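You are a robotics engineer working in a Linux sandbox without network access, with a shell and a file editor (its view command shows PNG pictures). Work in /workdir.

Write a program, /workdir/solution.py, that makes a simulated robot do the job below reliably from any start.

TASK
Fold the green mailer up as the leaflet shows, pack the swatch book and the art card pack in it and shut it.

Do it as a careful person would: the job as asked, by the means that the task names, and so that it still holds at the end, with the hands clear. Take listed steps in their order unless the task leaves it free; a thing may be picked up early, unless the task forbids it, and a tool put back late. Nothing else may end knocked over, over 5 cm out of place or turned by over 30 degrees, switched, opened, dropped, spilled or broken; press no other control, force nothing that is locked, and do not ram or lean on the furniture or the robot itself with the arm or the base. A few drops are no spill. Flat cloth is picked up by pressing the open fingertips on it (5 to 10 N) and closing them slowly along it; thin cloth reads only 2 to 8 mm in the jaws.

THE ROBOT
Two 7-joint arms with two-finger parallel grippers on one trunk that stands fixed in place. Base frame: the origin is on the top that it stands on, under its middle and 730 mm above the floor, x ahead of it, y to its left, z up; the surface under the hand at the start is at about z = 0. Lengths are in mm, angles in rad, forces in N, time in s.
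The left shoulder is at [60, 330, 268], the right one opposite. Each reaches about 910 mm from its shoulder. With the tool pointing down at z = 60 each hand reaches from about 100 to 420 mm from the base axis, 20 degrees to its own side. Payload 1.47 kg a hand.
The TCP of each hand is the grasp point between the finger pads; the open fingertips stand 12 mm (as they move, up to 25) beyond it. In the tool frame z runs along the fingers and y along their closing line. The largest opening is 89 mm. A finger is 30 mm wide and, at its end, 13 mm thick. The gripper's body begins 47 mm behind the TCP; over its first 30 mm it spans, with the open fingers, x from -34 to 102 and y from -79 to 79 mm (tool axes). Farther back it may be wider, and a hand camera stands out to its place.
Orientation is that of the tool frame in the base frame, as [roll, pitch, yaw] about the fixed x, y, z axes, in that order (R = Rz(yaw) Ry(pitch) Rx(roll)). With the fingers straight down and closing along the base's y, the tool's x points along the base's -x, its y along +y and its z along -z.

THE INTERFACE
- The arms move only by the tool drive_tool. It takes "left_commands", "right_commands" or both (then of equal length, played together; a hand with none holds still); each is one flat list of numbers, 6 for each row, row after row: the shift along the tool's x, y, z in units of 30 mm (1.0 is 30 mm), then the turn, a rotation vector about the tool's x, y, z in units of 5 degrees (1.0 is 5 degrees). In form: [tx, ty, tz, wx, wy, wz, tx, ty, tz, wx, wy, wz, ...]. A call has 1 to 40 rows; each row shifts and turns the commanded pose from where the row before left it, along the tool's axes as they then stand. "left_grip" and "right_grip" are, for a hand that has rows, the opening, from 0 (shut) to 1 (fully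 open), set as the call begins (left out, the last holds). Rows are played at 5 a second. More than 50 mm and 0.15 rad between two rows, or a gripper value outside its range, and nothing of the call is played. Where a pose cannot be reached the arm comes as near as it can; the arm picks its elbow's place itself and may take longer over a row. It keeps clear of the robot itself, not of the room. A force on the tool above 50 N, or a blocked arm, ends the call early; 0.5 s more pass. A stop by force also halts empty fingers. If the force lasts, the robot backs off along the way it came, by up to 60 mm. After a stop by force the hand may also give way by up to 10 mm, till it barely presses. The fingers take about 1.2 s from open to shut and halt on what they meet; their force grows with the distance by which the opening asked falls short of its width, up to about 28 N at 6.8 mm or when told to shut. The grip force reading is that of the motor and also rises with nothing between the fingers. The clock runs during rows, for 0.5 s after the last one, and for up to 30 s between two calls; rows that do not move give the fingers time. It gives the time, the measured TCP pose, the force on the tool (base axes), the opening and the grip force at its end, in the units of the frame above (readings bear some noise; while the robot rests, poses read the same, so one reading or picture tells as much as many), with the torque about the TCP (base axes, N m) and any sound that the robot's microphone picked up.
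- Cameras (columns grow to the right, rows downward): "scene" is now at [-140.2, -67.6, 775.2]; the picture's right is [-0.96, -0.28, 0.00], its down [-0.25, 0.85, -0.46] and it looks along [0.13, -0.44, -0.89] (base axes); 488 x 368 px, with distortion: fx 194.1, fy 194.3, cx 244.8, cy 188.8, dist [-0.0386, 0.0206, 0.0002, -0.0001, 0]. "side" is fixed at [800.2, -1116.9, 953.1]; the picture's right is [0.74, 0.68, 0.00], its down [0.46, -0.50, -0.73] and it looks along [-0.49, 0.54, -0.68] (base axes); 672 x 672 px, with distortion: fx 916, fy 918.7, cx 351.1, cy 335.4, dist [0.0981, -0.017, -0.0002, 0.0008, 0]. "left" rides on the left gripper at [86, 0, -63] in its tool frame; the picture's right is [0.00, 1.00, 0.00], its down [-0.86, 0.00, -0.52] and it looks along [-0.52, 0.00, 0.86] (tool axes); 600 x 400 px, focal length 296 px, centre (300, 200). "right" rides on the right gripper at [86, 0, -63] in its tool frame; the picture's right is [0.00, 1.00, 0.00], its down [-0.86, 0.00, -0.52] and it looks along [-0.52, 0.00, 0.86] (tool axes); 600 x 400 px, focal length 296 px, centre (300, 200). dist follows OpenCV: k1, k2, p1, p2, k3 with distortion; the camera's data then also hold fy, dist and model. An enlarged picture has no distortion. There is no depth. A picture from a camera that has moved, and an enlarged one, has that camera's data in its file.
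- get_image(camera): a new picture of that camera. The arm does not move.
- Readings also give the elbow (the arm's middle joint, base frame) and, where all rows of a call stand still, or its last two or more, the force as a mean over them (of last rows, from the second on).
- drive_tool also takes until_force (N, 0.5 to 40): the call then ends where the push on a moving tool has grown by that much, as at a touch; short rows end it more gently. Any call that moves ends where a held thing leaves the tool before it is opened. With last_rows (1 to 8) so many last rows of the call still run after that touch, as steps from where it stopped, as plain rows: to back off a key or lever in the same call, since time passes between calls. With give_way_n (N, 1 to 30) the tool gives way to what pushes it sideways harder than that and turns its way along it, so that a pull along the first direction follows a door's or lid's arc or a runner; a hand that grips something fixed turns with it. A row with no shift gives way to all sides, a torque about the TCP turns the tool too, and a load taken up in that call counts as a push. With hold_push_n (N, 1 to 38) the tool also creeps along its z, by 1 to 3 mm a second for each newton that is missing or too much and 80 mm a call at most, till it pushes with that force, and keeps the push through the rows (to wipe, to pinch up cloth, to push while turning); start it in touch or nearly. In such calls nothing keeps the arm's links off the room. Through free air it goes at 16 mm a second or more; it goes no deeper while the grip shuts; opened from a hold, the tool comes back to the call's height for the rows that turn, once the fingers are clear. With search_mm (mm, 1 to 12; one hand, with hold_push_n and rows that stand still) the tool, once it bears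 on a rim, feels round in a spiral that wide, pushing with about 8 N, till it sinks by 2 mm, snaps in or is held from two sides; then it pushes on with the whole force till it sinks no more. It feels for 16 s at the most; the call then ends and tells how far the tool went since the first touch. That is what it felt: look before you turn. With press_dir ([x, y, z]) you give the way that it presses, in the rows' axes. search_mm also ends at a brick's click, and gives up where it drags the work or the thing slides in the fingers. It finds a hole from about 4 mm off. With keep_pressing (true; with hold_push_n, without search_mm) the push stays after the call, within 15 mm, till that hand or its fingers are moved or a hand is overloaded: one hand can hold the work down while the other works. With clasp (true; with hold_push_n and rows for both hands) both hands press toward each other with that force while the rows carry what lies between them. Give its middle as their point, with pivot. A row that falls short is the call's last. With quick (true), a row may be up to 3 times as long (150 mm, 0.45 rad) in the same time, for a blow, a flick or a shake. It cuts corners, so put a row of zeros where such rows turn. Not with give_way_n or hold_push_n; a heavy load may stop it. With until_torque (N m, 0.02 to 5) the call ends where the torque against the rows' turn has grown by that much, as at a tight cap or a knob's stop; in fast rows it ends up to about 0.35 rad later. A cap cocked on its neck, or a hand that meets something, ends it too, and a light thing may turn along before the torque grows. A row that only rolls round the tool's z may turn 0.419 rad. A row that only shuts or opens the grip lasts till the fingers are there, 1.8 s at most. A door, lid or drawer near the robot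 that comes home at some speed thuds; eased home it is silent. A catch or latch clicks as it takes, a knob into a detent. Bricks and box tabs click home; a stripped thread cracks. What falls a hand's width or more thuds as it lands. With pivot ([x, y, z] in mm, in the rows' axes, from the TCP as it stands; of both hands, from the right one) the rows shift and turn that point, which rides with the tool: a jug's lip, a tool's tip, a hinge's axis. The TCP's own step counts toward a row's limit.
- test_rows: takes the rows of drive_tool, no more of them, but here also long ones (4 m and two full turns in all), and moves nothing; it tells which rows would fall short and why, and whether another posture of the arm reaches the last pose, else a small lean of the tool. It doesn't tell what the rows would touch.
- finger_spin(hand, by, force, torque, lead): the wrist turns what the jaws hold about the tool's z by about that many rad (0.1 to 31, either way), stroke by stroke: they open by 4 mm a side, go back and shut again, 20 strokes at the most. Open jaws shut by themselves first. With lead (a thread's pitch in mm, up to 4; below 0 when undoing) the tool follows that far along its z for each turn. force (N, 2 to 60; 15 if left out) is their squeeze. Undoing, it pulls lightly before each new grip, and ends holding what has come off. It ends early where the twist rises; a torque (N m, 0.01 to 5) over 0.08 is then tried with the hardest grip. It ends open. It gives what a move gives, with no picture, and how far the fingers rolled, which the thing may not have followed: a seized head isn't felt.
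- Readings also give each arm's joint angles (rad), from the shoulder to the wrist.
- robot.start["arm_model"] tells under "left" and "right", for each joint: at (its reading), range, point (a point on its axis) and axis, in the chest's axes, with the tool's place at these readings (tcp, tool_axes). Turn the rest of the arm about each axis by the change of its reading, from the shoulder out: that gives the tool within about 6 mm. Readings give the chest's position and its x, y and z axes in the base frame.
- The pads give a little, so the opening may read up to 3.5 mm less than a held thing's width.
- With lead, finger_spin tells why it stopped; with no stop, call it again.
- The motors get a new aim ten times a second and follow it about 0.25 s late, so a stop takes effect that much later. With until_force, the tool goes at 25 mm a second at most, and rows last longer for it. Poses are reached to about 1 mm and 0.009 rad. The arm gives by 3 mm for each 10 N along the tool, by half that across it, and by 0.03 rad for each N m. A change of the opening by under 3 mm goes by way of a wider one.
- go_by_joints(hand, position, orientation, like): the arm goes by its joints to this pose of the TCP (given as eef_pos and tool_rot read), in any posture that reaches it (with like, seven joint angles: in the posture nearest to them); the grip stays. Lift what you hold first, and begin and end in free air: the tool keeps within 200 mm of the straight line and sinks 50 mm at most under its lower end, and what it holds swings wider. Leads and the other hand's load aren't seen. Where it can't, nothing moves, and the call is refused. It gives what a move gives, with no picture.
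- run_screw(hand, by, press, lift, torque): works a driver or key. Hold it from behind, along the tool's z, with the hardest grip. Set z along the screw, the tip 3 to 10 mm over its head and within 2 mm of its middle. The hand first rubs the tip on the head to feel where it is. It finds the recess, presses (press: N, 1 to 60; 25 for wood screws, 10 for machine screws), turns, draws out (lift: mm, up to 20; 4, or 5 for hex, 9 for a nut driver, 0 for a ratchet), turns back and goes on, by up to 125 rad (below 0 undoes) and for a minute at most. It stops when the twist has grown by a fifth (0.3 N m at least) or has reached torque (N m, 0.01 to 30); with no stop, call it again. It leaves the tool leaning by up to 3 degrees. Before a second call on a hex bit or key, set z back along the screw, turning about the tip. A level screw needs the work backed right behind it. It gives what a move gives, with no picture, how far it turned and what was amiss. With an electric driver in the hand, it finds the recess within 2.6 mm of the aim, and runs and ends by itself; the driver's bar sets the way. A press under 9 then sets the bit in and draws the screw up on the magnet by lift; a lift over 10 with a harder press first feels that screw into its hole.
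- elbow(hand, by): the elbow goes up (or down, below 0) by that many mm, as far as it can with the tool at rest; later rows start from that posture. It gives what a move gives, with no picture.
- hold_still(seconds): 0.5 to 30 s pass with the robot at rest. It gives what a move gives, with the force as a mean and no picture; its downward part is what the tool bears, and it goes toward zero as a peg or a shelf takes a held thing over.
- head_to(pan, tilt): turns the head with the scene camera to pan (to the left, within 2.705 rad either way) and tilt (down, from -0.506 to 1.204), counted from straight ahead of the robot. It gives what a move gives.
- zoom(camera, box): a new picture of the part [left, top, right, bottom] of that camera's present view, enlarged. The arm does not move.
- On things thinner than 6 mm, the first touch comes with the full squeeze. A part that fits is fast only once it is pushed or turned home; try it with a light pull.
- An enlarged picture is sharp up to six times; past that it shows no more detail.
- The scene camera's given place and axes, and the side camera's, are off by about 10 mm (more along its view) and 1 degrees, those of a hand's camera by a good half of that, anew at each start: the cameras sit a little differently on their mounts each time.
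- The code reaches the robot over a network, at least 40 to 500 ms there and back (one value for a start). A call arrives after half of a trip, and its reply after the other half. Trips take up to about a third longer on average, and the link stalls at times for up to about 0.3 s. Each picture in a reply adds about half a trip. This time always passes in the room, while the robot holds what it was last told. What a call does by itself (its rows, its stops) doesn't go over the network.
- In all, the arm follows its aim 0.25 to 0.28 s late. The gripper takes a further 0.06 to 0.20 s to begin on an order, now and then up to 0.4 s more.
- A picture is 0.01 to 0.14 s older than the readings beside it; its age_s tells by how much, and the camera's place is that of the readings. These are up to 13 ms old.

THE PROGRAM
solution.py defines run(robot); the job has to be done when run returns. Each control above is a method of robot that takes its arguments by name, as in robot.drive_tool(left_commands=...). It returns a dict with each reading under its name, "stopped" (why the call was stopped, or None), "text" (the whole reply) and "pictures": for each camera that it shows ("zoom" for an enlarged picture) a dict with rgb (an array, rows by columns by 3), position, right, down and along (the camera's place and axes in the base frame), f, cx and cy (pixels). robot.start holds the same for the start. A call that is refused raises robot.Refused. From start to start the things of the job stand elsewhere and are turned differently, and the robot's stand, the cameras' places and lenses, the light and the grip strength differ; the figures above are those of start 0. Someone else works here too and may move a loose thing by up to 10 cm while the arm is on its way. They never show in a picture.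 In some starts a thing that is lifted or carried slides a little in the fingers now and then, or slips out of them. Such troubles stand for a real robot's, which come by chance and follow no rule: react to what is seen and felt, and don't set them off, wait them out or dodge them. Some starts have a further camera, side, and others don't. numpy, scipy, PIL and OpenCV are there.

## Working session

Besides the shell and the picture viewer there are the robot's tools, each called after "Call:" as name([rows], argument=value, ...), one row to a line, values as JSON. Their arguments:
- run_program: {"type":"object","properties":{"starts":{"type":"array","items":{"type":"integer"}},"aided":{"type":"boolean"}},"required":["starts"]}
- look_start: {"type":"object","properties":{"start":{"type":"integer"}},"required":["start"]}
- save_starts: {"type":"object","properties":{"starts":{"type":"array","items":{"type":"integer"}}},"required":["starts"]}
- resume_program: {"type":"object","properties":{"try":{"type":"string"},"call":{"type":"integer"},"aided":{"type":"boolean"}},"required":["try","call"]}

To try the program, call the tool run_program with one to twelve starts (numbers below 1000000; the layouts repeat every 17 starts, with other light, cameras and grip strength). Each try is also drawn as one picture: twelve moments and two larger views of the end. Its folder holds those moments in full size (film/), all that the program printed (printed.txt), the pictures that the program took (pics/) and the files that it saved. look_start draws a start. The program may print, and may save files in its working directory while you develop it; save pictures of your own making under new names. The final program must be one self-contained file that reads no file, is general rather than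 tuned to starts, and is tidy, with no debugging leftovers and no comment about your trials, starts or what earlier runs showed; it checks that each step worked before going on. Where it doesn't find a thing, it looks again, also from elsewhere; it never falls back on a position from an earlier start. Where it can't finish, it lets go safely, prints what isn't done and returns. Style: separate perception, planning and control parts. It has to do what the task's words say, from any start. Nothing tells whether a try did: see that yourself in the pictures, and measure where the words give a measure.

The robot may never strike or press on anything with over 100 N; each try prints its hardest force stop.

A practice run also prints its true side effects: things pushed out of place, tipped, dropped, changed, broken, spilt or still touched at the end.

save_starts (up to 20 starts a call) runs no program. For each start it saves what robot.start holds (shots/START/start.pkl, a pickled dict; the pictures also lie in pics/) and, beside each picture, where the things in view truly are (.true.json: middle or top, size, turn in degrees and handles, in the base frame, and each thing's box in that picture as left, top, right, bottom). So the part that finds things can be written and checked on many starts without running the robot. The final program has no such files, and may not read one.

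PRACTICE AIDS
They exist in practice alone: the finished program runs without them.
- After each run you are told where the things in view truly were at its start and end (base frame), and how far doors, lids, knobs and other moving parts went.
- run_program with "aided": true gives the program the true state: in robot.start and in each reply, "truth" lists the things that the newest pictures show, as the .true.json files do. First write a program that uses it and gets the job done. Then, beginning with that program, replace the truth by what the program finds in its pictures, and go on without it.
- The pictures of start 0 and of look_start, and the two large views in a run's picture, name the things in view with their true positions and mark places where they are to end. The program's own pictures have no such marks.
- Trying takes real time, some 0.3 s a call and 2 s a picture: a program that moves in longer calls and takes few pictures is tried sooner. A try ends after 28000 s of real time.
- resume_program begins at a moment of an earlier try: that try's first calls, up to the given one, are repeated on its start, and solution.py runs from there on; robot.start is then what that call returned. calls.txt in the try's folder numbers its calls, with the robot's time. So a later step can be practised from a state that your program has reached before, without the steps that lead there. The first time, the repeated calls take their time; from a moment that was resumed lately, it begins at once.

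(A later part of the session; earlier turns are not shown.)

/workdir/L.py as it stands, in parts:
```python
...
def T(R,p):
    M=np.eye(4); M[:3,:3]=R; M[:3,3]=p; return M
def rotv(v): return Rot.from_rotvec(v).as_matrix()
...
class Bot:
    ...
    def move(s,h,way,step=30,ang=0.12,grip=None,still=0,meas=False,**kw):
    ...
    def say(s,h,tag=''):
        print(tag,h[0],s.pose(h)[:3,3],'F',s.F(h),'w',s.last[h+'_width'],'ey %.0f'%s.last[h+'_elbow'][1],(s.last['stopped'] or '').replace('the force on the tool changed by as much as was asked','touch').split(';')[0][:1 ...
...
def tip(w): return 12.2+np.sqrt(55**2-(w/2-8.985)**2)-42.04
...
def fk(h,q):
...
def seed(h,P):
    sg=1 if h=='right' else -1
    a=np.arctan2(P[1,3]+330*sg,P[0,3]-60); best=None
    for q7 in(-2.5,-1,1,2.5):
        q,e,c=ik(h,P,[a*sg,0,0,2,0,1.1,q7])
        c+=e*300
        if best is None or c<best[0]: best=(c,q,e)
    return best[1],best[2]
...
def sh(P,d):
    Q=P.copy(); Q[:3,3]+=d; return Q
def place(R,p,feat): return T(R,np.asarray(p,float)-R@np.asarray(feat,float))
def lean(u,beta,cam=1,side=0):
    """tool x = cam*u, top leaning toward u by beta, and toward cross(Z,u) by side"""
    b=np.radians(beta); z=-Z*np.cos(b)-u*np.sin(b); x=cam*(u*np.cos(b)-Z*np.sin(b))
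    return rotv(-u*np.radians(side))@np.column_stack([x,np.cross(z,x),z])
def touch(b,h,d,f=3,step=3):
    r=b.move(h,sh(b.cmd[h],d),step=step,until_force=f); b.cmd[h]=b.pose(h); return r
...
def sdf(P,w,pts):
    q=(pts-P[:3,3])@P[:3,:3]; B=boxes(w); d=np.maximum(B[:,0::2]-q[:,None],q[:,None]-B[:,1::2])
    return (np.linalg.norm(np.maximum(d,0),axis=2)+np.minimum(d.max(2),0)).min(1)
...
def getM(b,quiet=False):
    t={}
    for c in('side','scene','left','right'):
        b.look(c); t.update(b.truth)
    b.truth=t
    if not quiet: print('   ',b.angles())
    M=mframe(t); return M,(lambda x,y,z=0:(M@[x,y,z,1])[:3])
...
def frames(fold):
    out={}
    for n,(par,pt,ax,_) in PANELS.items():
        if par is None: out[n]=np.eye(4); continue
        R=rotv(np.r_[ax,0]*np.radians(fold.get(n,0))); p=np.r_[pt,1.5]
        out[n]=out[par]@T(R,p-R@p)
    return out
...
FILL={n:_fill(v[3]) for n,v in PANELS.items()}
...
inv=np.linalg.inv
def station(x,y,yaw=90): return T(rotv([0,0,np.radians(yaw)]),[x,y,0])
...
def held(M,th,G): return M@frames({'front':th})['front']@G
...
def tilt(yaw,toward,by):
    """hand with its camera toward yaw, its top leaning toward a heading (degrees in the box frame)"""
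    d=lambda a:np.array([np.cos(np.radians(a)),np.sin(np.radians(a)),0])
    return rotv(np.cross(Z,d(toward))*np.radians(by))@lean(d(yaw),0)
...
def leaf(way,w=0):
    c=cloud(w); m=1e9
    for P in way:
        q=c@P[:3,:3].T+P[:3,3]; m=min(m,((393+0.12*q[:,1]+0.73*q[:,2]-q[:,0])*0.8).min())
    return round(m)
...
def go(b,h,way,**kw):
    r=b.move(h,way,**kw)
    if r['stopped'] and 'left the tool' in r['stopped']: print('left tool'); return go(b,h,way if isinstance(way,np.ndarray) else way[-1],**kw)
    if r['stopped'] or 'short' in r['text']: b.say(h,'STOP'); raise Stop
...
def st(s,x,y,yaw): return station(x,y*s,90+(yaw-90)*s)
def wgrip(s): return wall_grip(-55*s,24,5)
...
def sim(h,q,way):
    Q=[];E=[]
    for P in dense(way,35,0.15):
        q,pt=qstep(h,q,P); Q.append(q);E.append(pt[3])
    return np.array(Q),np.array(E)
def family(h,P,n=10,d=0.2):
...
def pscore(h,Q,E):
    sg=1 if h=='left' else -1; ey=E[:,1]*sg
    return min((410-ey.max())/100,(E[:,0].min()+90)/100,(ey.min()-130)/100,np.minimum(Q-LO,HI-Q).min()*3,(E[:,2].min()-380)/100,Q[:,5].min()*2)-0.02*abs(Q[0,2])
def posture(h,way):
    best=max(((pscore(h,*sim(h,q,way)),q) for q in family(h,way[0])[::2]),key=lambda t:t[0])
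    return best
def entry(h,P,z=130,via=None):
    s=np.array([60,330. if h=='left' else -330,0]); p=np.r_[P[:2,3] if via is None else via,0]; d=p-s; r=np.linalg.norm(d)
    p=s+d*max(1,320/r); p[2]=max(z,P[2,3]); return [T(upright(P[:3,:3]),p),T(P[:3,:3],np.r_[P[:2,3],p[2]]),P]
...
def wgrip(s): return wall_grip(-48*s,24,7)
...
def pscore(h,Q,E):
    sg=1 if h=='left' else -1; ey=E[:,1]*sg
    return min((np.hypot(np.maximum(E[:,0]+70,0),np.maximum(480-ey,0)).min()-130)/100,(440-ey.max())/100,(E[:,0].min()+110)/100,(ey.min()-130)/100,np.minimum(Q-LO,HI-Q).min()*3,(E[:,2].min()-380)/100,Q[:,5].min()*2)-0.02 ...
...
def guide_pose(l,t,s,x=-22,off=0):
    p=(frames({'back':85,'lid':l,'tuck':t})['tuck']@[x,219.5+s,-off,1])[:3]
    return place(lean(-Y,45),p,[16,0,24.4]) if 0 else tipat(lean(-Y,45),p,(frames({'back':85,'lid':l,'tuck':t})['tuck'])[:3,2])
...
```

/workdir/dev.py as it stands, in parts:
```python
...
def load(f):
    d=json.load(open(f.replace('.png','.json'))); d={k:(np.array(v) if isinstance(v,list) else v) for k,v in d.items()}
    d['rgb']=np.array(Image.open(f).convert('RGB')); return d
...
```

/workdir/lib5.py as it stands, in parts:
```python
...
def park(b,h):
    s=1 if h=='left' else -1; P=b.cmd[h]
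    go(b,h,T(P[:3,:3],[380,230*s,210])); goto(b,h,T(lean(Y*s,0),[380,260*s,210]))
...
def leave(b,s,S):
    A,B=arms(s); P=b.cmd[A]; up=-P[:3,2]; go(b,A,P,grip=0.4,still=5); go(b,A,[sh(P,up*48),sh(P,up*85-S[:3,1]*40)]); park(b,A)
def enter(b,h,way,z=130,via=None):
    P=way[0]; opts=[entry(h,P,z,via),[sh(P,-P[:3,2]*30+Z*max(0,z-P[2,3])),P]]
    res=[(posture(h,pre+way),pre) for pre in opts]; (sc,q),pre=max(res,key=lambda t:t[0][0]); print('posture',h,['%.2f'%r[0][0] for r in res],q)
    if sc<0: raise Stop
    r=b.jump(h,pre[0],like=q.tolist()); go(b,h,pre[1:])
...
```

```bash
cd /workdir; cat lib5.py exp.py; cat seq.py; cat tab.py | head -40
```

```text
def boxes(w):
    t=tip(w); o=w/2; B=[[-22,28,-51,51,-100,-47],[-31,36,-52,52,-165,-100],[-56,-30,-15,15,-124,-80],[70,108,-15,15,-100,-50],[31,80,-8,8,-130,-85],[-45,45,-45,45,-260,-160]]
    for s in(1,-1):
        for x,y0,y1,z0,z1 in((16,o,o+6.3,t-40,t),(8,o,o+13,t-40,t-8),(14,o,o+16,t-55,t-40),(14,o+4,o+30,t-68,t-54),(7,64,85,-76,-44),(7,50,70,-90,-72)):
            B.append([-x,x,*sorted((s*y0,s*y1)),z0,z1])
    return np.array(B,float)
BOX={'front':87,'back':84,**{k+n:90 for k in('bear','fear','outer','top','inner') for n in '+-'}}
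def tuck_pose(t,lid=0,cam=1,r=33,x=52,w=0):
    G=place(np.column_stack([Y*cam,np.cross(-X,Y*cam),-X]),[x,219.5+r,1.5],[0,0,tip(w)])
    return frames({'back':84,'lid':lid,'tuck':t})['tuck']@G
def wing_pose(a,lid=0,r=36,l=52,yaw=0,dn=20):
    F=frames({'back':84,'lid':lid,'wing+':a}); Lf=F['lid']; W=F['wing+']
    z=rotv(Z*np.radians(-yaw))@unit(-X-Z*np.tan(np.radians(dn))); x=unit(np.cross(Z,-z)); R=np.column_stack([x,np.cross(z,x),z])
    p=(W@[77+r,115.2+l,0,1])[:3]; out=-W[:3,2]; P=place(R,p+out*45,[0,0,24.4]); q=(FILL['wing+']@W.T)[:,:3]
    for i in range(6): P=sh(P,-out*(sdf(P,0,q).min()-1.5))
    return P
def brief(b,keys=('back','lid','tuck','wing+','wing-')):
    t={}
    for c in('side','scene'):
        b.look(c); t.update(b.truth)
    b.truth=t; f=folds(t); m=t.get('green mailer',{}); print('    ',' '.join(f'{k}={f[k]:.0f}' for k in keys if k in f),m.get('centre'),m.get('yaw'),m.get('tilt'))
def tuck(b,s,S,top=125,l0=0):
    A,B=arms(s); w=lambda P:S@mirror(P,s); ex=S[:3,0]*s
    go(b,A,held(S,87,wgrip(s)),step=15)
    way=[w(tuck_pose(t,l0+(-15-l0)*min(t/100,1),-1)) for t in np.linspace(0,top,7)]
    back=[w(tuck_pose(t,-10,-1)) for t in(top*0.8,top*0.55)]
    enter(b,B,[sh(way[0],ex*70+Z*15)]+way+back,z=210); go(b,B,sh(way[0],ex*70+Z*15),grip=0.6,still=2); go(b,B,way[0]); go(b,B,way[0],grip=0,still=6); b.say(B)
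    go(b,B,way[1:4],step=12); b.say(B); brief(b); go(b,B,way[4:],step=12); b.say(B); brief(b)
    go(b,B,back); go(b,B,back[-1],grip=0.3,still=4); go(b,B,sh(back[-1],ex*90)); brief(b)
def wing(b,s,S,top=155,new=True):
    A,B=arms(s); w=lambda P:S@mirror(P,s); ex=S[:3,0]*s; l0=folds(b.truth).get('lid',0)
    an=np.linspace(-30,top,10)
    way=[w(wing_pose(a,l0+np.interp(a,[-10,10,60,100,150],[0,10,10,0,-10]),yaw=np.interp(a,[0,90,160],[-15,0,15]))) for a in an]
    ready_=sh(way[0],ex*45); out=way[::-1][1:5]+[sh(way[5],ex*70)]
    if new: enter(b,B,[sh(ready_,Z*40),ready_]+way+out,z=200)
    go(b,B,ready_,grip=0,still=2)
    for i in(0,2,4,6,8):
        go(b,B,way[i:i+2],step=12); b.say(B,round(an[i+1])); brief(b)
    go(b,B,out); brief(b)
def park(b,h):
    s=1 if h=='left' else -1; P=b.cmd[h]
    go(b,h,T(P[:3,:3],[380,230*s,210])); goto(b,h,T(lean(Y*s,0),[380,260*s,210]))
def take(b,s,M,th,then=()):
    A,B=arms(s); G=wgrip(s); P=held(M,th,G); up=-P[:3,2]; pre=[sh(P,up*85-M[:3,1]*30),sh(P,up*48)]
    enter(b,A,pre+[P]+[held(S,th,G) for S in then]); go(b,A,pre[0],grip=0.5,still=2); go(b,A,[pre[1],P]); go(b,A,P,grip=0,still=6); b.say(A,'grip')
def leave(b,s,S):
    A,B=arms(s); P=b.cmd[A]; up=-P[:3,2]; go(b,A,P,grip=0.4,still=5); go(b,A,[sh(P,up*48),sh(P,up*85-S[:3,1]*40)]); park(b,A)
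def enter(b,h,way,z=130,via=None):
    P=way[0]; opts=[entry(h,P,z,via),[sh(P,-P[:3,2]*30+Z*max(0,z-P[2,3])),P]]
    res=[(posture(h,pre+way),pre) for pre in opts]; (sc,q),pre=max(res,key=lambda t:t[0][0]); print('posture',h,['%.2f'%r[0][0] for r in res],q)
    if sc<0: raise Stop
    r=b.jump(h,pre[0],like=q.tolist()); go(b,h,pre[1:])
def lid_pose(l,r=84,x=25,ln=8):
    p=(frames({'back':85,'lid':l})['lid']@[x,115.2+r,0,1])[:3]
    return place(lean(Y,ln),p,[-16,0,24.4])
def guide_pose(l,t,s,x=-22,off=0):
    p=(frames({'back':85,'lid':l,'tuck':t})['tuck']@[x,219.5+s,-off,1])[:3]
    return place(lean(-Y,45),p,[16,0,24.4]) if 0 else tipat(lean(-Y,45),p,(frames({'back':85,'lid':l,'tuck':t})['tuck'])[:3,2])
def tipat(R,p,n):
    return place(R,p,[16*np.sign(R[:,0]@n),0,24.4])
def close(b,S):
    A,B='right','left'; w=lambda P:S@P
    go(b,A,held(S,87,wgrip(1)),step=15); leave(b,1,S)
    stop=w(place(lean(-Y,45),[-22,-57,45],[-16,0,24.4]))
    g=[w(guide_pose(*a)) for a in((58,60,44,-22,12),(58,75,44),(58,88,44),(58,101,44),(64,102,44),(70,101,42),(78,96,30))]
    enter(b,A,[sh(stop,-S[:3,1]*25+Z*50),stop]+g,z=150); go(b,A,[sh(stop,-S[:3,1]*15),stop],grip=0)
    way=[w(lid_pose(l)) for l in np.linspace(-18,50,7)]
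    enter(b,B,[sh(way[0],Z*70)]+way+[w(lid_pose(96))],z=240); go(b,B,way[0],grip=0); brief(b)
    go(b,B,way[1:4],step=10); b.say(B); b.say(A); brief(b); go(b,B,way[4:],step=10); b.say(B); b.say(A); brief(b)
    go(b,A,[sh(stop,-S[:3,1]*40),sh(g[0],-S[:3,1]*35)]); go(b,B,w(lid_pose(58))); brief(b); go(b,A,g[0])
    for P in g[1:4]: go(b,A,P,step=6); b.say(A); brief(b)
    for l,P in zip((64,70,78),g[4:]):
        move2(b,{A:[P],B:[w(lid_pose(l))]},step=4); b.say(A); b.say(B); brief(b)
    go(b,A,sh(g[-1],-S[:3,1]*40+Z*30)); brief(b)
    for l in(88,94,98):
        go(b,B,w(lid_pose(l)),step=4); b.say(B); brief(b)
    go(b,B,sh(b.cmd[B],Z*80)); brief(b); b.r.hold_still(seconds=3); ang2(b)
def job(b):
    close(b,st(1,215,-25,52))
import sys,glob
from PIL import Image,ImageDraw
d=sorted(glob.glob('runs/*'))[-1] if len(sys.argv)<5 else sys.argv[4]; fs=sorted(glob.glob(d+'/pics/*side.png'),key=lambda f:int(f.split('/')[-1].split('_')[0]))
idx=[int(i) for i in sys.argv[1].split(',')]; box=tuple(int(i) for i in sys.argv[2].split(',')); c=int(sys.argv[3])
W=1400//c; H=W*(box[3]-box[1])//(box[2]-box[0]); m=Image.new('RGB',(W*c,H*((len(idx)+c-1)//c)))
for k,i in enumerate(idx):
    m.paste(Image.open(fs[i]).crop(box).resize((W,H),Image.LANCZOS),(k%c*W,k//c*H)); ImageDraw.Draw(m).text((k%c*W+3,k//c*H+3),fs[i].split('/')[-1],fill='yellow')
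m.save('v/m.png'); print(len(fs))
import json,glob,pickle,numpy as np
for s in range(17):
    tr={}
    for f in glob.glob(f'shots/{s}/pics/*.true.json'):
        d=json.load(open(f))
        L=d if isinstance(d,list) else d.get('things',d)
        for t in L: tr[t['name']]=t
    st=pickle.load(open(f'shots/{s}/start.pkl','rb'))
    g=lambda n:(tr[n]['centre'][:2],tr[n]['yaw']) if n in tr else None
    print(s,'M',g('green mailer'),'sw',g('swatch book'),'pk',g('art card pack'),'lf',g('mailer leaflet') or [ (n,tr[n]['centre']) for n in tr if 'leaf' in n],'L',st['left_eef_pos'],'R',st['right_eef_pos'],[n for n in tr if 'mailer' not in n and n not in('swatch book','art card pack')])
```

```bash
cd /workdir; python3 tab.py; ls runs | tail -5; cat dev.py; cat mont.py
```

```text
0 M ([239.0, -383.0], 114.0) sw ([101.0, -643.0], -60.0) pk ([17.0, -121.0], 112.0) lf ([-201.0, -443.0], 88.0) L [460.0, -52.0, 254.7] R [68.2, -730.4, 234.6] []
1 M ([318.0, -295.0], 88.0) sw ([184.0, -553.0], 160.0) pk ([190.0, 22.0], 139.0) lf ([-138.0, -410.0], 88.0) L [513.6, -5.2, 238.7] R [68.2, -730.3, 298.6] []
2 M ([247.0, -350.0], 86.0) sw ([134.0, -732.0], 7.0) pk ([139.0, -112.0], 8.0) lf [] L [460.2, -48.4, 212.6] R [68.1, -730.3, 269.9] []
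3 M ([265.0, -272.0], 84.0) sw ([247.0, -612.0], -96.0) pk ([94.0, -49.0], 80.0) lf [] L [459.4, -56.2, 212.4] R [68.3, -730.3, 342.6] []
4 M ([75.0, -149.0], -166.0) sw ([200.0, -546.0], 40.0) pk ([144.0, 44.0], 12.0) lf [] L [462.1, -27.9, 285.9] R [68.3, -730.6, 273.2] []
5 M ([178.0, 62.0], 126.0) sw ([309.0, 343.0], -54.0) pk ([288.0, -306.0], -143.0) lf ([491.0, 12.0], -97.0) L [407.8, 219.0, 254.8] R [451.9, -99.8, 238.6] []
6 M ([265.0, -9.0], 92.0) sw ([246.0, -392.0], 88.0) pk ([262.0, 266.0], 38.0) lf [] L [384.9, 71.6, 289.4] R [391.5, -246.6, 329.9] []
7 M ([214.0, -49.0], 119.0) sw ([284.0, -487.0], -60.0) pk ([18.0, 129.0], 39.0) lf [('pan tray leaflet', [-206.0, -840.0, 393.0])] L [462.1, -24.4, 335.2] R [70.4, -730.4, 232.8] ['pan tray leaflet']
8 M ([272.0, -361.0], 93.0) sw ([200.0, -623.0], 134.0) pk ([161.0, -152.0], -102.0) lf [] L [462.5, -20.4, 301.0] R [68.2, -730.3, 258.9] []
9 M ([256.0, -192.0], 78.0) sw ([104.0, -594.0], 49.0) pk ([38.0, 115.0], 46.0) lf [('pan tray leaflet', [-206.0, -940.0, 393.0]), ('easel leaflet', [-206.0, -940.0, 83.0])] L [459.7, -55.5, 257.0] R [68.4, -730.3, 271.8] ['pan tray leaflet', 'easel leaflet']
10 M ([250.0, -441.0], 83.0) sw ([116.0, -681.0], -51.0) pk ([86.0, -160.0], -85.0) lf [] L [462.1, -25.5, 290.3] R [68.2, -730.4, 304.2] []
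11 M ([183.0, -136.0], 67.0) sw ([235.0, -498.0], -14.0) pk ([239.0, 204.0], -97.0) lf [] L [455.3, -83.5, 305.8] R [68.3, -730.5, 342.3] []
12 M ([204.0, -270.0], 84.0) sw ([77.0, -607.0], -6.0) pk ([120.0, 33.0], -43.0) lf [] L [456.3, -75.2, 275.6] R [68.3, -730.3, 282.5] []
13 M ([199.0, -258.0], 102.0) sw ([13.0, -612.0], -118.0) pk ([287.0, -50.0], -37.0) lf [] L [386.3, -64.3, 281.1] R [367.2, -520.7, 310.0] []
14 M ([238.0, -333.0], 89.0) sw ([101.0, -591.0], -56.0) pk ([282.0, 37.0], -168.0) lf [('easel leaflet', [-156.0, -990.0, 83.0])] L [462.8, -7.2, 299.5] R [68.3, -730.2, 305.1] ['easel leaflet']
15 M ([228.0, 437.0], 77.0) sw ([38.0, 677.0], -161.0) pk ([88.0, 101.0], 91.0) lf [] L [68.4, 730.4, 341.0] R [459.7, 54.0, 259.2] []
16 M ([227.0, -238.0], 111.0) sw ([32.0, -529.0], 84.0) pk ([230.0, 24.0], -138.0) lf [] L [461.9, -27.8, 290.0] R [68.2, -730.4, 271.3] []
052_start6
053_start6
054_start6
055_start6
056_start6
import numpy as np, json, cv2, glob
from PIL import Image, ImageDraw
def load(f):
    d=json.load(open(f.replace('.png','.json'))); d={k:(np.array(v) if isinstance(v,list) else v) for k,v in d.items()}
    d['rgb']=np.array(Image.open(f).convert('RGB')); return d
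def proj(p,P):
    q=np.asarray(P,float)-p['position']
    z=q@p['along']; x=q@p['right']/z; y=q@p['down']/z
    if p.get('dist') is not None:
        k1,k2,p1,p2,k3=p['dist']; r2=x*x+y*y; g=1+k1*r2+k2*r2*r2+k3*r2**3
        x,y=x*g+2*p1*x*y+p2*(r2+2*x*x), y*g+p1*(r2+2*y*y)+2*p2*x*y
    return np.stack([p['f']*x+p['cx'],p.get('fy',p['f'])*y+p['cy']],-1)
def rect(p,c,yaw,ext,s=3,z=3):
    a=np.radians(yaw); ex=np.array([np.cos(a),np.sin(a),0]); ey=np.array([-np.sin(a),np.cos(a),0])
    X,Y=np.meshgrid(np.arange(ext[0],ext[1],1/s),np.arange(ext[3],ext[2],-1/s))
    P=np.array([c[0],c[1],z])+X[...,None]*ex+Y[...,None]*ey
    uv=proj(p,P).astype(np.float32)-0.5
    return cv2.remap(p['rgb'],uv[...,0],uv[...,1],cv2.INTER_CUBIC)
def grid(im,ext,s,step=20):
    im=Image.fromarray(im); d=ImageDraw.Draw(im,'RGBA')
    for x in range(int(np.ceil(ext[0]/step))*step,ext[1],step):
        d.line([((x-ext[0])*s,0),((x-ext[0])*s,im.height)],fill=(255,255,255,50)); d.text(((x-ext[0])*s+2,2),str(x),fill=(255,0,0))
    for y in range(int(np.ceil(ext[2]/step))*step,ext[3],step):
        d.line([(0,(ext[3]-y)*s),(im.width,(ext[3]-y)*s)],fill=(255,255,255,50)); d.text((2,(ext[3]-y)*s),str(y),fill=(255,0,0))
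    return im
import sys
from PIL import Image, ImageDraw
def mont(files,out,cols=3,w=None):
    ims=[Image.open(f).convert('RGB') for f in files]
    if w: ims=[i.resize((w,int(i.height*w/i.width)),Image.LANCZOS) for i in ims]
    W=max(i.width for i in ims);H=max(i.height for i in ims)
    rows=(len(ims)+cols-1)//cols
    m=Image.new('RGB',(W*cols,H*rows))
    for k,i in enumerate(ims):
        m.paste(i,((k%cols)*W,(k//cols)*H)); ImageDraw.Draw(m).text(((k%cols)*W+3,(k//cols)*H+3),files[k].split('/')[-1],fill=(255,255,0))
    m.save(out)
if __name__=='__main__':
    mont(sys.argv[3:],'v/m.png',int(sys.argv[1]),int(sys.argv[2]) or None)
```

View /workdir/start0/pics/000_side.png

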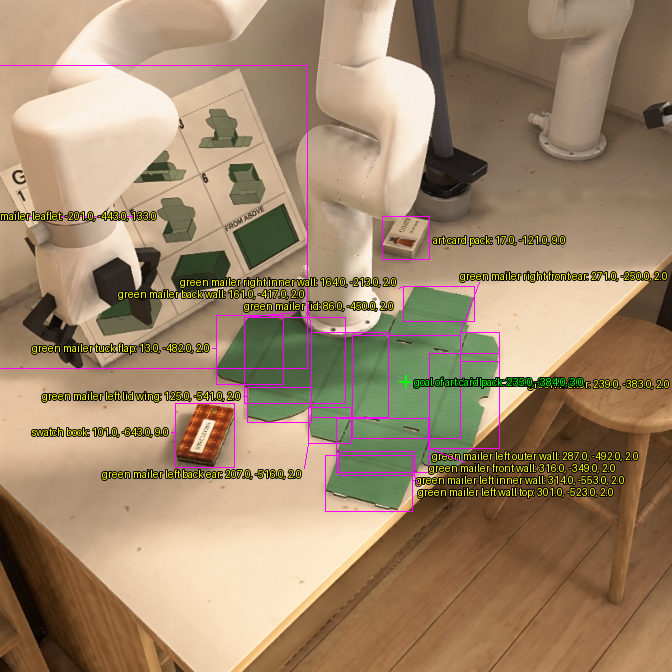

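```bash
cd /workdir; cat > t8.py <<'E'
exec(open('L.py').read())
S=st(1,215,-25,52)
def lp(l,yaw,r=84,x=25,ln=8):
    F=frames({'back':85,'lid':l})['lid']; p=(F@[x,115.2+r,0,1])[:3]; out=-F[:3,2]
    P=place(tilt(yaw,90,ln),p+out*40,[0,0,24.4]); q=(FILL['lid']@F.T)[:,:3]
    for i in range(6): P=sh(P,-out*(sdf(P,0,q).min()-1.5))
    return P
for yaw in (0,-90,180,45,-45):
    way=[S@lp(l,yaw) for l in np.linspace(-18,96,8)]
    pre=[sh(way[0],Z*70)]
    print(yaw,[round(posture('left',e+pre+way)[0],2) for e in (entry('left',pre[0],240),)])
E
python3 t8.py
```

```text
0 [np.float64(-0.57)]
-90 [np.float64(-0.58)]
180 [np.float64(-0.57)]
45 [np.float64(-0.66)]
-45 [np.float64(-0.58)]
```

```bash
cd /workdir; cat >> t8.py <<'E'
way=[S@lp(l,0) for l in np.linspace(-18,96,8)]
for P in way: print(P[:3,3],P[:3,2]*10)
for q in family('left',way[0])[::3]:
    Q,E=sim('left',q,way); print(q,E.min(0),E.max(0),Q.min(0),Q.max(0),round(pscore('left',Q,E),2))
E
python3 t8.py
```

```text
0 [np.float64(-0.57)]
-90 [np.float64(-0.58)]
180 [np.float64(-0.57)]
45 [np.float64(-0.66)]
-45 [np.float64(-0.58)]
[140.3  65.1 156. ] [ 1.1 -0.9 -9.9]
[162.1  48.1 168.4] [ 1.1 -0.9 -9.9]
[183.1  31.6 171.4] [ 1.1 -0.9 -9.9]
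[205.1  14.5 165.2] [ 1.1 -0.9 -9.9]
[222.5   0.9 152.3] [ 1.1 -0.9 -9.9]
[235.7  -9.4 134. ] [ 1.1 -0.9 -9.9]
[244.3 -16.2 111. ] [ 1.1 -0.9 -9.9]
[247.2 -18.4  87.3] [ 1.1 -0.9 -9.9]
[-0.2 -2.   1.   2.7  1.3  2.   1.2] [-206.4  135.7  176.4] [-156.7  233.8  219.5] [-0.6 -2.   1.   2.5  1.3  1.8  1.1] [-0.2 -1.8  1.3  2.7  1.6  2.   1.2] -2.06
[ 0.  -1.6  1.1  2.8  1.1  1.7  1.3] [-235.5  156.6  278.9] [-176.5  296.2  330.9] [-0.5 -1.6  1.1  2.5  1.1  1.4  1.1] [ 0.  -1.4  1.4  2.8  1.4  1.7  1.3] -1.28
[ 0.3 -1.3  1.   2.8  1.   1.3  1.5] [-213.6  198.2  381.7] [-126.2  358.4  459.4] [-0.4 -1.3  1.   2.5  0.9  0.9  1.2] [ 0.3 -0.9  1.5  2.8  1.1  1.3  1.5] -1.06
[ 0.5 -1.   0.8  2.8  0.7  1.1  1.7] [-154.7  267.3  458.7] [  2.6 408.4 553.3] [-0.2 -1.   0.8  2.6  0.4  0.5  1.6] [ 0.5 -0.3  1.4  2.8  0.7  1.1  1.7] -0.6
[ 0.8 -0.8  0.6  2.9  0.4  0.9  1.9] [-86.1 293.3 501.6] [ 59.3 442.6 563.6] [ 0.4 -0.8  0.5  2.6 -0.   0.5  1.9] [ 0.8 -0.1  0.7  2.9  0.4  0.9  2. ] -0.94
[ 1.1 -0.7  0.2  2.9  0.1  0.9  2.1] [-20.7 299.1 520.5] [ 72.  465.4 565.4] [ 0.9 -0.7  0.2  2.6 -0.1  0.5  2.1] [ 1.1 -0.1  0.2  2.9  0.1  0.9  2.1] -0.79
[ 1.4 -0.7 -0.1  2.9 -0.2  0.9  2.4] [ 43.3 303.6 523.7] [ 80.9 481.4 565.2] [ 1.4 -0.7 -0.3  2.6 -0.2  0.5  2.1] [ 1.4 -0.1 -0.1  2.9 -0.2  0.9  2.4] -0.42
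```

```bash
cd /workdir; cat > t8.py <<'E'
exec(open('L.py').read())
def lp(l,yaw,to,ln,r=84,x=25):
    F=frames({'back':85,'lid':l})['lid']; p=(F@[x,115.2+r,0,1])[:3]; out=-F[:3,2]
    P=place(tilt(yaw,to,ln),p+out*40,[0,0,24.4]); q=(FILL['lid']@F.T)[:,:3]
    for i in range(6): P=sh(P,-out*(sdf(P,0,q).min()-1.5))
    return P
for stn in((240,-25,52),(245,-70,70),(245,-70,90),(245,0,90),(245,-110,90)):
  S=st(1,*stn)
  for a in ((0,90,8,70),(0,0,25,70),(0,180,20,70),(0,45,30,70)):
    way=[S@lp(l,*a) for l in np.linspace(-18,96,6)]
    pre=[sh(way[0],Z*50)]
    print(stn,a,[round(float(posture('left',e+pre+way)[0]),2) for e in (entry('left',pre[0],200),)])
  stop=S@(place(lean(-Y,45),[-22,-57,45],[-16,0,24.4]))
  g=[S@(guide_pose(*a)) for a in((58,60,44,-22,12),(58,75,44),(58,88,44),(58,101,44),(64,102,44),(70,101,42),(78,96,30))]
  print('  guide',posture('right',[sh(stop,-S[:3,1]*25+Z*50),stop]+g)[0],leaf(g+[stop]))
E
python3 t8.py
```

```text
(240, -25, 52) (0, 90, 8, 70) [-0.48]
(240, -25, 52) (0, 0, 25, 70) [-0.42]
(240, -25, 52) (0, 180, 20, 70) [0.07]
(240, -25, 52) (0, 45, 30, 70) [-0.9]
  guide 1.0429718547005622 -11
(245, -70, 70) (0, 90, 8, 70) [0.24]
(245, -70, 70) (0, 0, 25, 70) [-0.46]
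(245, -70, 70) (0, 180, 20, 70) [0.38]
(245, -70, 70) (0, 45, 30, 70) [-0.57]
  guide 1.356969178275876 -43
(245, -70, 90) (0, 90, 8, 70) [0.09]
(245, -70, 90) (0, 0, 25, 70) [-0.14]
(245, -70, 90) (0, 180, 20, 70) [0.04]
(245, -70, 90) (0, 45, 30, 70) [-0.64]
  guide 1.2425161613360467 -52
(245, 0, 90) (0, 90, 8, 70) [-0.24]
(245, 0, 90) (0, 0, 25, 70) [-0.94]
(245, 0, 90) (0, 180, 20, 70) [0.03]
(245, 0, 90) (0, 45, 30, 70) [-0.83]
  guide 0.9949422155528382 -45
(245, -110, 90) (0, 90, 8, 70) [0.21]
(245, -110, 90) (0, 0, 25, 70) [0.09]
(245, -110, 90) (0, 180, 20, 70) [0.03]
(245, -110, 90) (0, 45, 30, 70) [-0.23]
  guide 1.3235312123256195 -55
```

```bash
cd /workdir; python3 - <<'E'
import json
d=json.load(open('shots/6/pics/000_side.true.json')) if __import__('os').path.exists('shots/6/pics/000_side.true.json') else json.load(open('shots/6/pics/000_scene.true.json'))
L=d if isinstance(d,list) else d.get('things',d)
if not isinstance(d,list): print({k:v for k,v in d.items() if k!='things'})
for t in L:
    if 'mailer ' not in t['name'] or 'lid' in t['name'] or 'tuck' in t['name']: print(t)
E
ls runs/055_start6; ls shots/6/pics
```

```text
{'time_s': 0.0}
{'name': 'green mailer', 'centre': [265.0, -9.0, 2.0], 'size': [176.0, 108.0, 3.0], 'yaw': 92.0, 'tilt': 0, 'foot_top_z': [0.0, 3.0], 'box': [320, 359, 456, 460]}
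{'name': 'swatch book', 'centre': [246.0, -392.0, 9.0], 'size': [92.0, 52.0, 18.0], 'yaw': 88.0, 'tilt': 0, 'foot_top_z': [0.0, 18.0], 'box': [227, 265, 277, 304]}
{'name': 'art card pack', 'centre': [262.0, 266.0, 9.0], 'size': [92.0, 54.0, 17.0], 'yaw': 38.0, 'tilt': 0, 'foot_top_z': [0.0, 17.0], 'box': [522, 486, 575, 567]}
calls.txt
film
film.png
log.pkl
pics
printed.txt
solution.py
000_left.json
000_left.png
000_left.true.json
000_right.json
000_right.png
000_right.true.json
000_scene.json
000_scene.png
000_scene.true.json
000_side.json
000_side.png
000_side.true.json
```

```bash
cd /workdir; grep -h -o '{[^{}]*goal[^{}]*}' -r shots/6/pics/*.true.json shots/0/pics/*.true.json | sort | uniq | head; python3 -c "
import json
d=json.load(open('shots/0/pics/000_side.true.json'))
for t in d['things']:
    if 'goal' in str(t) or 'lid' in t['name'] or 'tuck' in t['name']: print(t)
"; grep -rl goal --include=*.json . | head
```

```text
{'name': 'green mailer left lid wing', 'centre': [125.0, -541.0, 2.0], 'handles': [[124.0, -566.0, 2.0]], 'moves': 'turns', 'axis': [-0.91, -0.4, 0.0], 'pivot': [118.0, -520.0, 2.0], 'now': 0.0, 'shut_open': [90.0, 0.0], 'box': [247, 387, 311, 422]}
{'name': 'green mailer tuck flap', 'centre': [13.0, -482.0, 2.0], 'handles': [[-4.0, -490.0, 2.0]], 'moves': 'turns', 'axis': [-0.4, 0.91, 0.0], 'pivot': [38.0, -471.0, 2.0], 'now': -0.0, 'shut_open': [90.0, 0.0], 'box': [216, 315, 283, 384]}
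{'name': 'green mailer lid', 'centre': [86.0, -450.0, 2.0], 'moves': 'turns', 'axis': [-0.4, 0.91, 0.0], 'pivot': [134.0, -429.0, 2.0], 'now': -0.0, 'shut_open': [90.0, 0.0], 'box': [244, 317, 345, 403]}
```

```bash
cd /workdir
cat > lib6.py <<'E'
def item_pose(c,yaw,w,ln=8,z=9): return T(rotv(Z*np.radians(yaw)),[c[0],c[1],0])@place(lean(X,ln),[0,0,z],[0,0,tip(w)])
def pack(b,h,name,S,x):
    getM(b,True); t=b.truth[name]; w=t['size'][1]; yb=np.degrees(np.arctan2(-S[1,1],-S[0,1]))
    Q=item_pose((S@[x,2,0,1])[:2],yb,w,z=12.5); opts=[]
    for yaw in(t['yaw'],t['yaw']+180):
        P=item_pose(t['centre'],yaw,w); way=[sh(P,Z*60),P,sh(P,Z*90),sh(Q,Z*90),Q]
        opts.append((posture(h,entry(h,way[0])+way)[0],way))
    way=max(opts,key=lambda o:o[0])[1]; print([o[0] for o in opts])
    enter(b,h,way); go(b,h,way[0],grip=1,still=3); go(b,h,way[1]); go(b,h,way[1],grip=0,still=6); b.say(h,'grip')
    go(b,h,way[2:4]); b.say(h,'over'); getM(b,True); print(b.truth[name]); go(b,h,sh(Q,Z*12)); touch(b,h,-Z*15,4); b.say(h,'down')
    go(b,h,b.cmd[h],grip=(w+5)/89,still=4); go(b,h,sh(b.cmd[h],Z*90)); M,W=getM(b); t=b.truth[name]; print((inv(M)@np.r_[t['centre'],1])[:3],t['yaw'],t['tilt']); park(b,h)
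E
sed -i 's/lib5.py >/lib5.py lib6.py >/' mk
cat > exp.py <<'E'
def job(b):
    S=station(235,0); b.cmd['left']=held(st(-1,222,-25,68),88,wgrip(-1)); 
    b.move('left',held(S,87,wgrip(-1)),step=15,meas=True); leave(b,-1,S); park(b,'right')
    M,W=getM(b)
    pack(b,'right','swatch book',M,-34); M,W=getM(b); pack(b,'left','art card pack',M,34)
E
sh mk; tail -3 runs/050_start6/calls.txt | cut -c1-200
```

```text
304 442.4 s get_image
305 442.8 s get_image
306 443.1 s get_image
```

Call:
resume_program(try="050_start6", call=306, aided=true)

```text
start 6: the program ran to its end; ended at 463 s after 19 calls; force stops 0; side effects: none; picture: runs/057_start6/film.png
truly, at the start (base frame, mm): green mailer middle [265.0, -9.0, 2.0], turned 92.0 degrees; swatch book middle [246.0, -392.0, 9.0], turned 88.0 degrees; green mailer inside top [261.0, -9.0, 3.0], turned 92.0 degrees; art card pack middle [262.0, 266.0, 9.0], turned 38.0 degrees; green mailer right front ear middle [344.0, 104.0, 2.0], turned to -0.0 degrees (shut 90.0, open 0.0); green mailer front wall middle [349.0, -5.0, 2.0], turned to -0.0 degrees (shut 90.0, open 0.0); green mailer right outer wall middle [260.0, 110.0, 2.0], turned to -0.0 degrees (shut 90.0, open 0.0); green mailer right wall top middle [259.0, 144.0, 2.0], turned to 0.0 degrees (shut 90.0, open 0.0); green mailer right inner wall middle [257.0, 177.0, 2.0], turned to 0.0 degrees (shut 90.0, open 0.0); green mailer left front ear middle [353.0, -114.0, 2.0], turned to -0.0 degrees (shut 90.0, open 0.0); green mailer left inner wall middle [273.0, -195.0, 2.0], turned to 0.0 degrees (shut 90.0, open 0.0); green mailer right back ear middle [178.0, 96.0, 2.0], turned to 0.0 degrees (shut 90.0, open 0.0); green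 mailer left wall top middle [272.0, -161.0, 2.0], turned to 0.0 degrees (shut 90.0, open 0.0); green mailer back wall middle [181.0, -12.0, 2.0], turned to -0.0 degrees (shut 90.0, open 0.0); green mailer left outer wall middle [271.0, -128.0, 2.0], turned to -0.0 degrees (shut 90.0, open 0.0); green mailer left back ear middle [187.0, -121.0, 2.0], turned to 0.0 degrees (shut 90.0, open 0.0)
truly, at the end (base frame, mm): green mailer middle [235.0, 0.0, 2.0], turned 90.0 degrees; swatch book middle [246.0, -392.0, 9.0], turned 88.0 degrees; green mailer inside top [231.0, 0.0, 3.0], turned 90.0 degrees; art card pack middle [262.0, 266.0, 9.0], turned 38.0 degrees; green mailer right wall top middle [235.0, 86.0, 63.0], turned to 87.4 degrees (shut 90.0, open 0.0); green mailer left wall top middle [235.0, -85.0, 63.0], turned to 89.0 degrees (shut 90.0, open 0.0); green mailer right front ear middle [267.0, 86.0, 32.0], turned to 89.4 degrees (shut 90.0, open 0.0); green mailer right lid wing middle [169.0, 100.0, 115.0], turned to 1.2 degrees (shut 90.0, open 0.0); green mailer left lid wing middle [169.0, -99.0, 115.0], turned to 0.5 degrees (shut 90.0, open 0.0); green mailer right outer wall middle [235.0, 89.0, 32.0], turned to 89.5 degrees (shut 90.0, open 0.0); green mailer left outer wall middle [235.0, -88.0, 32.0], turned to 89.5 degrees (shut 90.0, open 0.0); green mailer right inner wall middle [235.0, 82.0, 33.0], turned to 91.9 degrees (shut 90.0, open 0.0); green mailer left inner wall middle [235.0, -81.0, 33.0], turned to 90.3 degrees (shut 90.0, open 0.0); green mailer right back ear middle [202.0, 86.0, 33.0], turned to 89.4 degrees (shut 90.0, open 0.0); green mailer left back ear middle [202.0, -85.0, 33.0], turned to 89.4 degrees (shut 90.0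, open 0.0); green mailer front wall middle [291.0, 0.0, 32.0], turned to 86.9 degrees (shut 90.0, open 0.0)
truly, parts that move: green mailer right front ear turns from 90 (shut) to 0 (open) degrees: -0 at the start, -0 to 89.4 on the way, 89.4 at the end; green mailer front wall turns from 90 (shut) to 0 (open) degrees: -0 at the start, -0 to 86.9 on the way, 86.9 at the end; green mailer right outer wall turns from 90 (shut) to 0 (open) degrees: -0 at the start, -0 to 89.5 on the way, 89.5 at the end; green mailer right wall top turns from 90 (shut) to 0 (open) degrees: 0 at the start, 0 to 87.4 on the way, 87.4 at the end; green mailer right inner wall turns from 90 (shut) to 0 (open) degrees: 0 at the start, 0 to 91.9 on the way, 91.9 at the end; green mailer left front ear turns from 90 (shut) to 0 (open) degrees: -0 at the start, -0 to 89.4 on the way, 89.4 at the end; green mailer left inner wall turns from 90 (shut) to 0 (open) degrees: 0 at the start, 0 to 90.3 on the way, 90.3 at the end; green mailer right back ear turns from 90 (shut) to 0 (open) degrees: 0 at the start, 0 to 89.4 on the way, 89.4 at the end
    front=87 bear+=89 fear+=89 outer+=90 top+=87 inner+=92 bear-=89 fear-=89 outer-=90 top-=89 inner-=90 ?back,lid,tuck M=[235.0, 0.0, 2.0] 90.0 tilt 0
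[np.float64(-0.529407202703585), np.float64(-0.47770478837553204)]
posture right ['-0.48', '-0.47'] [-0.6 -1.   0.1  2.9  0.2  1.2  1. ]
    front=87 bear+=89 fear+=89 outer+=90 top+=87 inner+=92 bear-=89 outer-=90 top-=89 inner-=90 ?back,lid,tuck,fear- M=[235.0, 0.0, 2.0] 90.0 tilt 0
```

```bash
cd /workdir; cat > t8.py <<'E'
exec(open('L.py').read())
for z in(9,40,100):
  for r in(170,200,230,260,300):
    out=[]
    for ln in(0,10,20):
        P=item_pose([60+r,-330],0,53,ln,z); q,e=seed('right',P); E=fk('right',q)[2][3]
        out.append('q2 %.2f q4 %.2f ex %.0f ez %.0f'%(q[1],q[3],E[0],E[2]))
    print(z,r,' | '.join(out))
E
python3 t8.py
```

```text
9 170 q2 -0.90 q4 3.13 ex -134 ez 487 | q2 -0.48 q4 3.13 ex -29 ez 552 | q2 -0.26 q4 2.96 ex 34 ez 565
9 200 q2 -0.54 q4 3.13 ex -44 ez 546 | q2 -0.34 q4 3.03 ex 13 ez 562 | q2 -0.16 q4 2.86 ex 66 ez 566
9 230 q2 -0.36 q4 3.09 ex 5 ez 561 | q2 -0.22 q4 2.93 ex 48 ez 565 | q2 -0.06 q4 2.76 ex 93 ez 564
9 260 q2 -0.24 q4 2.99 ex 42 ez 565 | q2 -0.12 q4 2.83 ex 77 ez 565 | q2 0.02 q4 2.66 ex 119 ez 560
9 300 q2 -0.11 q4 2.85 ex 81 ez 565 | q2 -0.00 q4 2.69 ex 112 ez 561 | q2 0.13 q4 2.52 ex 149 ez 552
40 170 q2 -1.09 q4 3.13 ex -167 ez 445 | q2 -0.65 q4 3.10 ex -76 ez 533 | q2 -0.40 q4 2.95 ex -6 ez 558
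40 200 q2 -0.74 q4 3.13 ex -96 ez 520 | q2 -0.49 q4 3.01 ex -31 ez 552 | q2 -0.28 q4 2.85 ex 29 ez 564
40 230 q2 -0.54 q4 3.07 ex -45 ez 547 | q2 -0.35 q4 2.91 ex 8 ez 561 | q2 -0.17 q4 2.75 ex 61 ez 566
40 260 q2 -0.39 q4 2.97 ex -3 ez 559 | q2 -0.24 q4 2.81 ex 42 ez 565 | q2 -0.08 q4 2.65 ex 89 ez 564
40 300 q2 -0.23 q4 2.84 ex 44 ez 565 | q2 -0.10 q4 2.68 ex 82 ez 565 | q2 0.04 q4 2.51 ex 124 ez 559
100 170 q2 -1.23 q4 3.13 ex -185 ez 412 | q2 -0.86 q4 3.00 ex -128 ez 499 | q2 -0.60 q4 2.87 ex -62 ez 540
100 200 q2 -0.96 q4 3.07 ex -149 ez 479 | q2 -0.69 q4 2.92 ex -86 ez 527 | q2 -0.46 q4 2.78 ex -24 ez 554
100 230 q2 -0.77 q4 2.99 ex -105 ez 516 | q2 -0.54 q4 2.83 ex -47 ez 546 | q2 -0.34 q4 2.68 ex 11 ez 562
100 260 q2 -0.60 q4 2.90 ex -63 ez 539 | q2 -0.42 q4 2.74 ex -10 ez 557 | q2 -0.23 q4 2.59 ex 43 ez 565
100 300 q2 -0.42 q4 2.78 ex -13 ez 557 | q2 -0.26 q4 2.62 ex 34 ez 565 | q2 -0.10 q4 2.45 ex 83 ez 565
```

```bash
cd /workdir; cat > lib6.py <<'E'
def item_pose(c,yaw,w,ln=8,z=9,sd=0): return T(rotv(Z*np.radians(yaw)),[c[0],c[1],0])@place(lean(X,ln,1,sd),[0,0,z],[0,0,tip(w)])
def outward(h,P,r0=300):
    s=np.array([60,330. if h=='left' else -330,0]); d=np.r_[P[:2,3],0]-s; r=np.linalg.norm(d); return sh(P,d*max(0,r0/r-1))
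def pack(b,h,name,S,x):
    getM(b,True); t=b.truth[name]; w=t['size'][1]; yb=np.degrees(np.arctan2(-S[1,1],-S[0,1])); opts=[]
    for yaw in(t['yaw'],t['yaw']+180):
      for ln in(0,12):
        for sd in(0,-10,10):
            Q=item_pose((S@[x,2,0,1])[:2],yb,w,ln,z=12.5)
            P=item_pose(t['centre'],yaw,w,ln,9,sd); O=outward(h,P); way=[sh(O,Z*100),sh(O,Z*35),sh(P,Z*28),P,sh(P,Z*25),sh(O,Z*35),sh(O,Z*90),sh(Q,Z*90),Q]
            opts.append((posture(h,way)[0]-abs(sd)/200,way))
    way=max(opts,key=lambda o:o[0])[1]; print([round(float(o[0]),2) for o in opts]); Q=way[-1]
    enter(b,h,way,z=120); go(b,h,way[1:3],grip=0.85); go(b,h,way[3]); go(b,h,way[3],grip=0,still=6); b.say(h,'grip')
    go(b,h,way[4:8]); b.say(h,'over'); getM(b,True); print(b.truth[name]); go(b,h,sh(Q,Z*12)); touch(b,h,-Z*15,4); b.say(h,'down')
    go(b,h,b.cmd[h],grip=(w+5)/89,still=4); go(b,h,sh(b.cmd[h],Z*90)); M,W=getM(b); t=b.truth[name]; print((inv(M)@np.r_[t['centre'],1])[:3],t['yaw'],t['tilt']); park(b,h)
E
sh mk; cat > t8.py <<'E'
exec(open('L.py').read())
E
```

```text
(no output)
```

Call:
resume_program(try="050_start6", call=306, aided=true)

```text
start 6: the program ran to its end; ended at 535 s after 63 calls; force stops 0; side effects: none; picture: runs/058_start6/film.png
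truly, at the start (base frame, mm): green mailer middle [265.0, -9.0, 2.0], turned 92.0 degrees; swatch book middle [246.0, -392.0, 9.0], turned 88.0 degrees; green mailer inside top [261.0, -9.0, 3.0], turned 92.0 degrees; art card pack middle [262.0, 266.0, 9.0], turned 38.0 degrees; green mailer right front ear middle [344.0, 104.0, 2.0], turned to -0.0 degrees (shut 90.0, open 0.0); green mailer front wall middle [349.0, -5.0, 2.0], turned to -0.0 degrees (shut 90.0, open 0.0); green mailer right outer wall middle [260.0, 110.0, 2.0], turned to -0.0 degrees (shut 90.0, open 0.0); green mailer right wall top middle [259.0, 144.0, 2.0], turned to 0.0 degrees (shut 90.0, open 0.0); green mailer right inner wall middle [257.0, 177.0, 2.0], turned to 0.0 degrees (shut 90.0, open 0.0); green mailer left front ear middle [353.0, -114.0, 2.0], turned to -0.0 degrees (shut 90.0, open 0.0); green mailer left inner wall middle [273.0, -195.0, 2.0], turned to 0.0 degrees (shut 90.0, open 0.0); green mailer right back ear middle [178.0, 96.0, 2.0], turned to 0.0 degrees (shut 90.0, open 0.0); green mailer left wall top middle [272.0, -161.0, 2.0], turned to 0.0 degrees (shut 90.0, open 0.0); green mailer back wall middle [181.0, -12.0, 2.0], turned to -0.0 degrees (shut 90.0, open 0.0); green mailer left outer wall middle [271.0, -128.0, 2.0], turned to -0.0 degrees (shut 90.0, open 0.0); green mailer left back ear middle [187.0, -121.0, 2.0], turned to 0.0 degrees (shut 90.0, open 0.0)
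truly, at the end (base frame, mm): green mailer middle [236.0, -2.0, 2.0], turned 90.0 degrees; swatch book middle [235.0, -37.0, 12.0], turned 178.0 degrees; green mailer inside top [232.0, -2.0, 3.0], turned 90.0 degrees; art card pack middle [236.0, 31.0, 12.0], turned 0.0 degrees; green mailer left wall top middle [235.0, -87.0, 63.0], turned to 89.0 degrees (shut 90.0, open 0.0); green mailer right wall top middle [236.0, 84.0, 63.0], turned to 87.4 degrees (shut 90.0, open 0.0); green mailer left front ear middle [267.0, -87.0, 32.0], turned to 89.4 degrees (shut 90.0, open 0.0); green mailer right front ear middle [268.0, 83.0, 32.0], turned to 89.4 degrees (shut 90.0, open 0.0); green mailer left lid wing middle [169.0, -101.0, 115.0], turned to 0.5 degrees (shut 90.0, open 0.0); green mailer right lid wing middle [170.0, 98.0, 115.0], turned to 1.2 degrees (shut 90.0, open 0.0); green mailer left outer wall middle [235.0, -90.0, 32.0], turned to 89.5 degrees (shut 90.0, open 0.0); green mailer right outer wall middle [236.0, 87.0, 32.0], turned to 89.5 degrees (shut 90.0, open 0.0); green mailer left inner wall middle [235.0, -83.0, 33.0], turned to 90.3 degrees (shut 90.0, open 0.0); green mailer right inner wall middle [236.0, 80.0, 33.0], turned to 92.0 degrees (shut 90.0, open 0.0); green mailer left back ear middle [202.0, -87.0, 33.0], turned to 89.4 degrees (shut 90.0, open 0.0); green mailer front wall middle [291.0, -2.0, 32.0], turned to 86.9 degrees (shut 90.0, open 0.0)
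truly, parts that move: green mailer right front ear turns from 90 (shut) to 0 (open) degrees: -0 at the start, -0 to 89.4 on the way, 89.4 at the end; green mailer front wall turns from 90 (shut) to 0 (open) degrees: -0 at the start, -0 to 86.9 on the way, 86.9 at the end; green mailer right outer wall turns from 90 (shut) to 0 (open) degrees: -0 at the start, -0 to 89.5 on the way, 89.5 at the end; green mailer right wall top turns from 90 (shut) to 0 (open) degrees: 0 at the start, 0 to 87.4 on the way, 87.4 at the end; green mailer right inner wall turns from 90 (shut) to 0 (open) degrees: 0 at the start, 0 to 92 on the way, 92 at the end; green mailer left front ear turns from 90 (shut) to 0 (open) degrees: -0 at the start, -0 to 89.4 on the way, 89.4 at the end; green mailer left inner wall turns from 90 (shut) to 0 (open) degrees: 0 at the start, 0 to 90.3 on the way, 90.3 at the end; green mailer right back ear turns from 90 (shut) to 0 (open) degrees: 0 at the start, 0 to 89.4 on the way, 89.4 at the end
    bear+=89 fear+=89 outer+=90 top+=87 inner+=92 bear-=89 fear-=89 outer-=90 top-=89 inner-=90 ?front,back,lid,tuck M=[235.0, 0.0, 2.0] 90.0 tilt 0
[-0.13, 0.14, -0.65, -0.16, 0.23, -0.96, -0.09, -0.53, 0.25, 0.19, -0.14, 0.5]
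posture right ['0.56', '0.55'] [-0.8 -0.4  0.5  2.7  0.3  0.8  1.1]
grip r [ 250.4 -397.1   30.9] F [-0.2 -0.5  0.7] w 53.6 ey -288 
over r [239.6 -35.2 122.7] F [ 0.6  0.5 -0.5] w 53.6 ey -280 
{'name': 'swatch book', 'centre': [235.0, -35.0, 100.0], 'size': [92.0, 52.0, 18.0], 'yaw': 180.0, 'tilt': 10, 'foot_top_z': [86.0, 114.0]}
down r [238.1 -33.5  38.5] F [ 0.2 -0.3 -0.3] w 53.6 ey -296 stopped in row 5 (right hand): touch
    front=87 back=84 top+=87 inner+=92 bear-=89 fear-=89 outer-=90 top-=89 inner-=90 ?bear+,fear+,wing+,outer+ M=[236.0, -2.0, 2.0] 90.0 tilt 0
[-32.6   1.7  12. ] 179.0 0
    front=87 bear+=89 fear+=89 outer+=90 top+=87 inner+=92 bear-=89 fear-=89 outer-=90 top-=89 inner-=90 ?back,lid M=[236.0, -2.0, 2.0] 90.0 tilt 0
[0.1, 0.41, -0.29, 0.5, 0.75, 0.24, 0.03, -0.35, 0.25, -0.24, -0.75, 0.14]
posture left ['0.79', '0.74'] [-0.4 -0.5  0.8  2.7  0.4  0.9  0.6]
grip l [267.  264.8  31.4] F [-0.6 -0.7  0.1] w 55.5 ey 278 
over l [238.9  32.6 121.9] F [-0.1 -0.2  0. ] w 55.5 ey 275 
{'name': 'art card pack', 'centre': [235.0, 32.0, 99.0], 'size': [92.0, 54.0, 17.0], 'yaw': 0.0, 'tilt': 10, 'foot_top_z': [86.0, 112.0]}
down l [238.4  31.2  39.1] F [ 0.4 -0.7  1.4] w 55.5 ey 297 stopped in row 5 (left hand): touch
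    front=87 back=84 fear+=89 outer+=90 top+=87 inner+=92 top-=89 inner-=90 ?bear+,bear-,fear-,outer- M=[236.0, -2.0, 2.0] 90.0 tilt 0
[32.6  0.  12. ] 0.0 0
```

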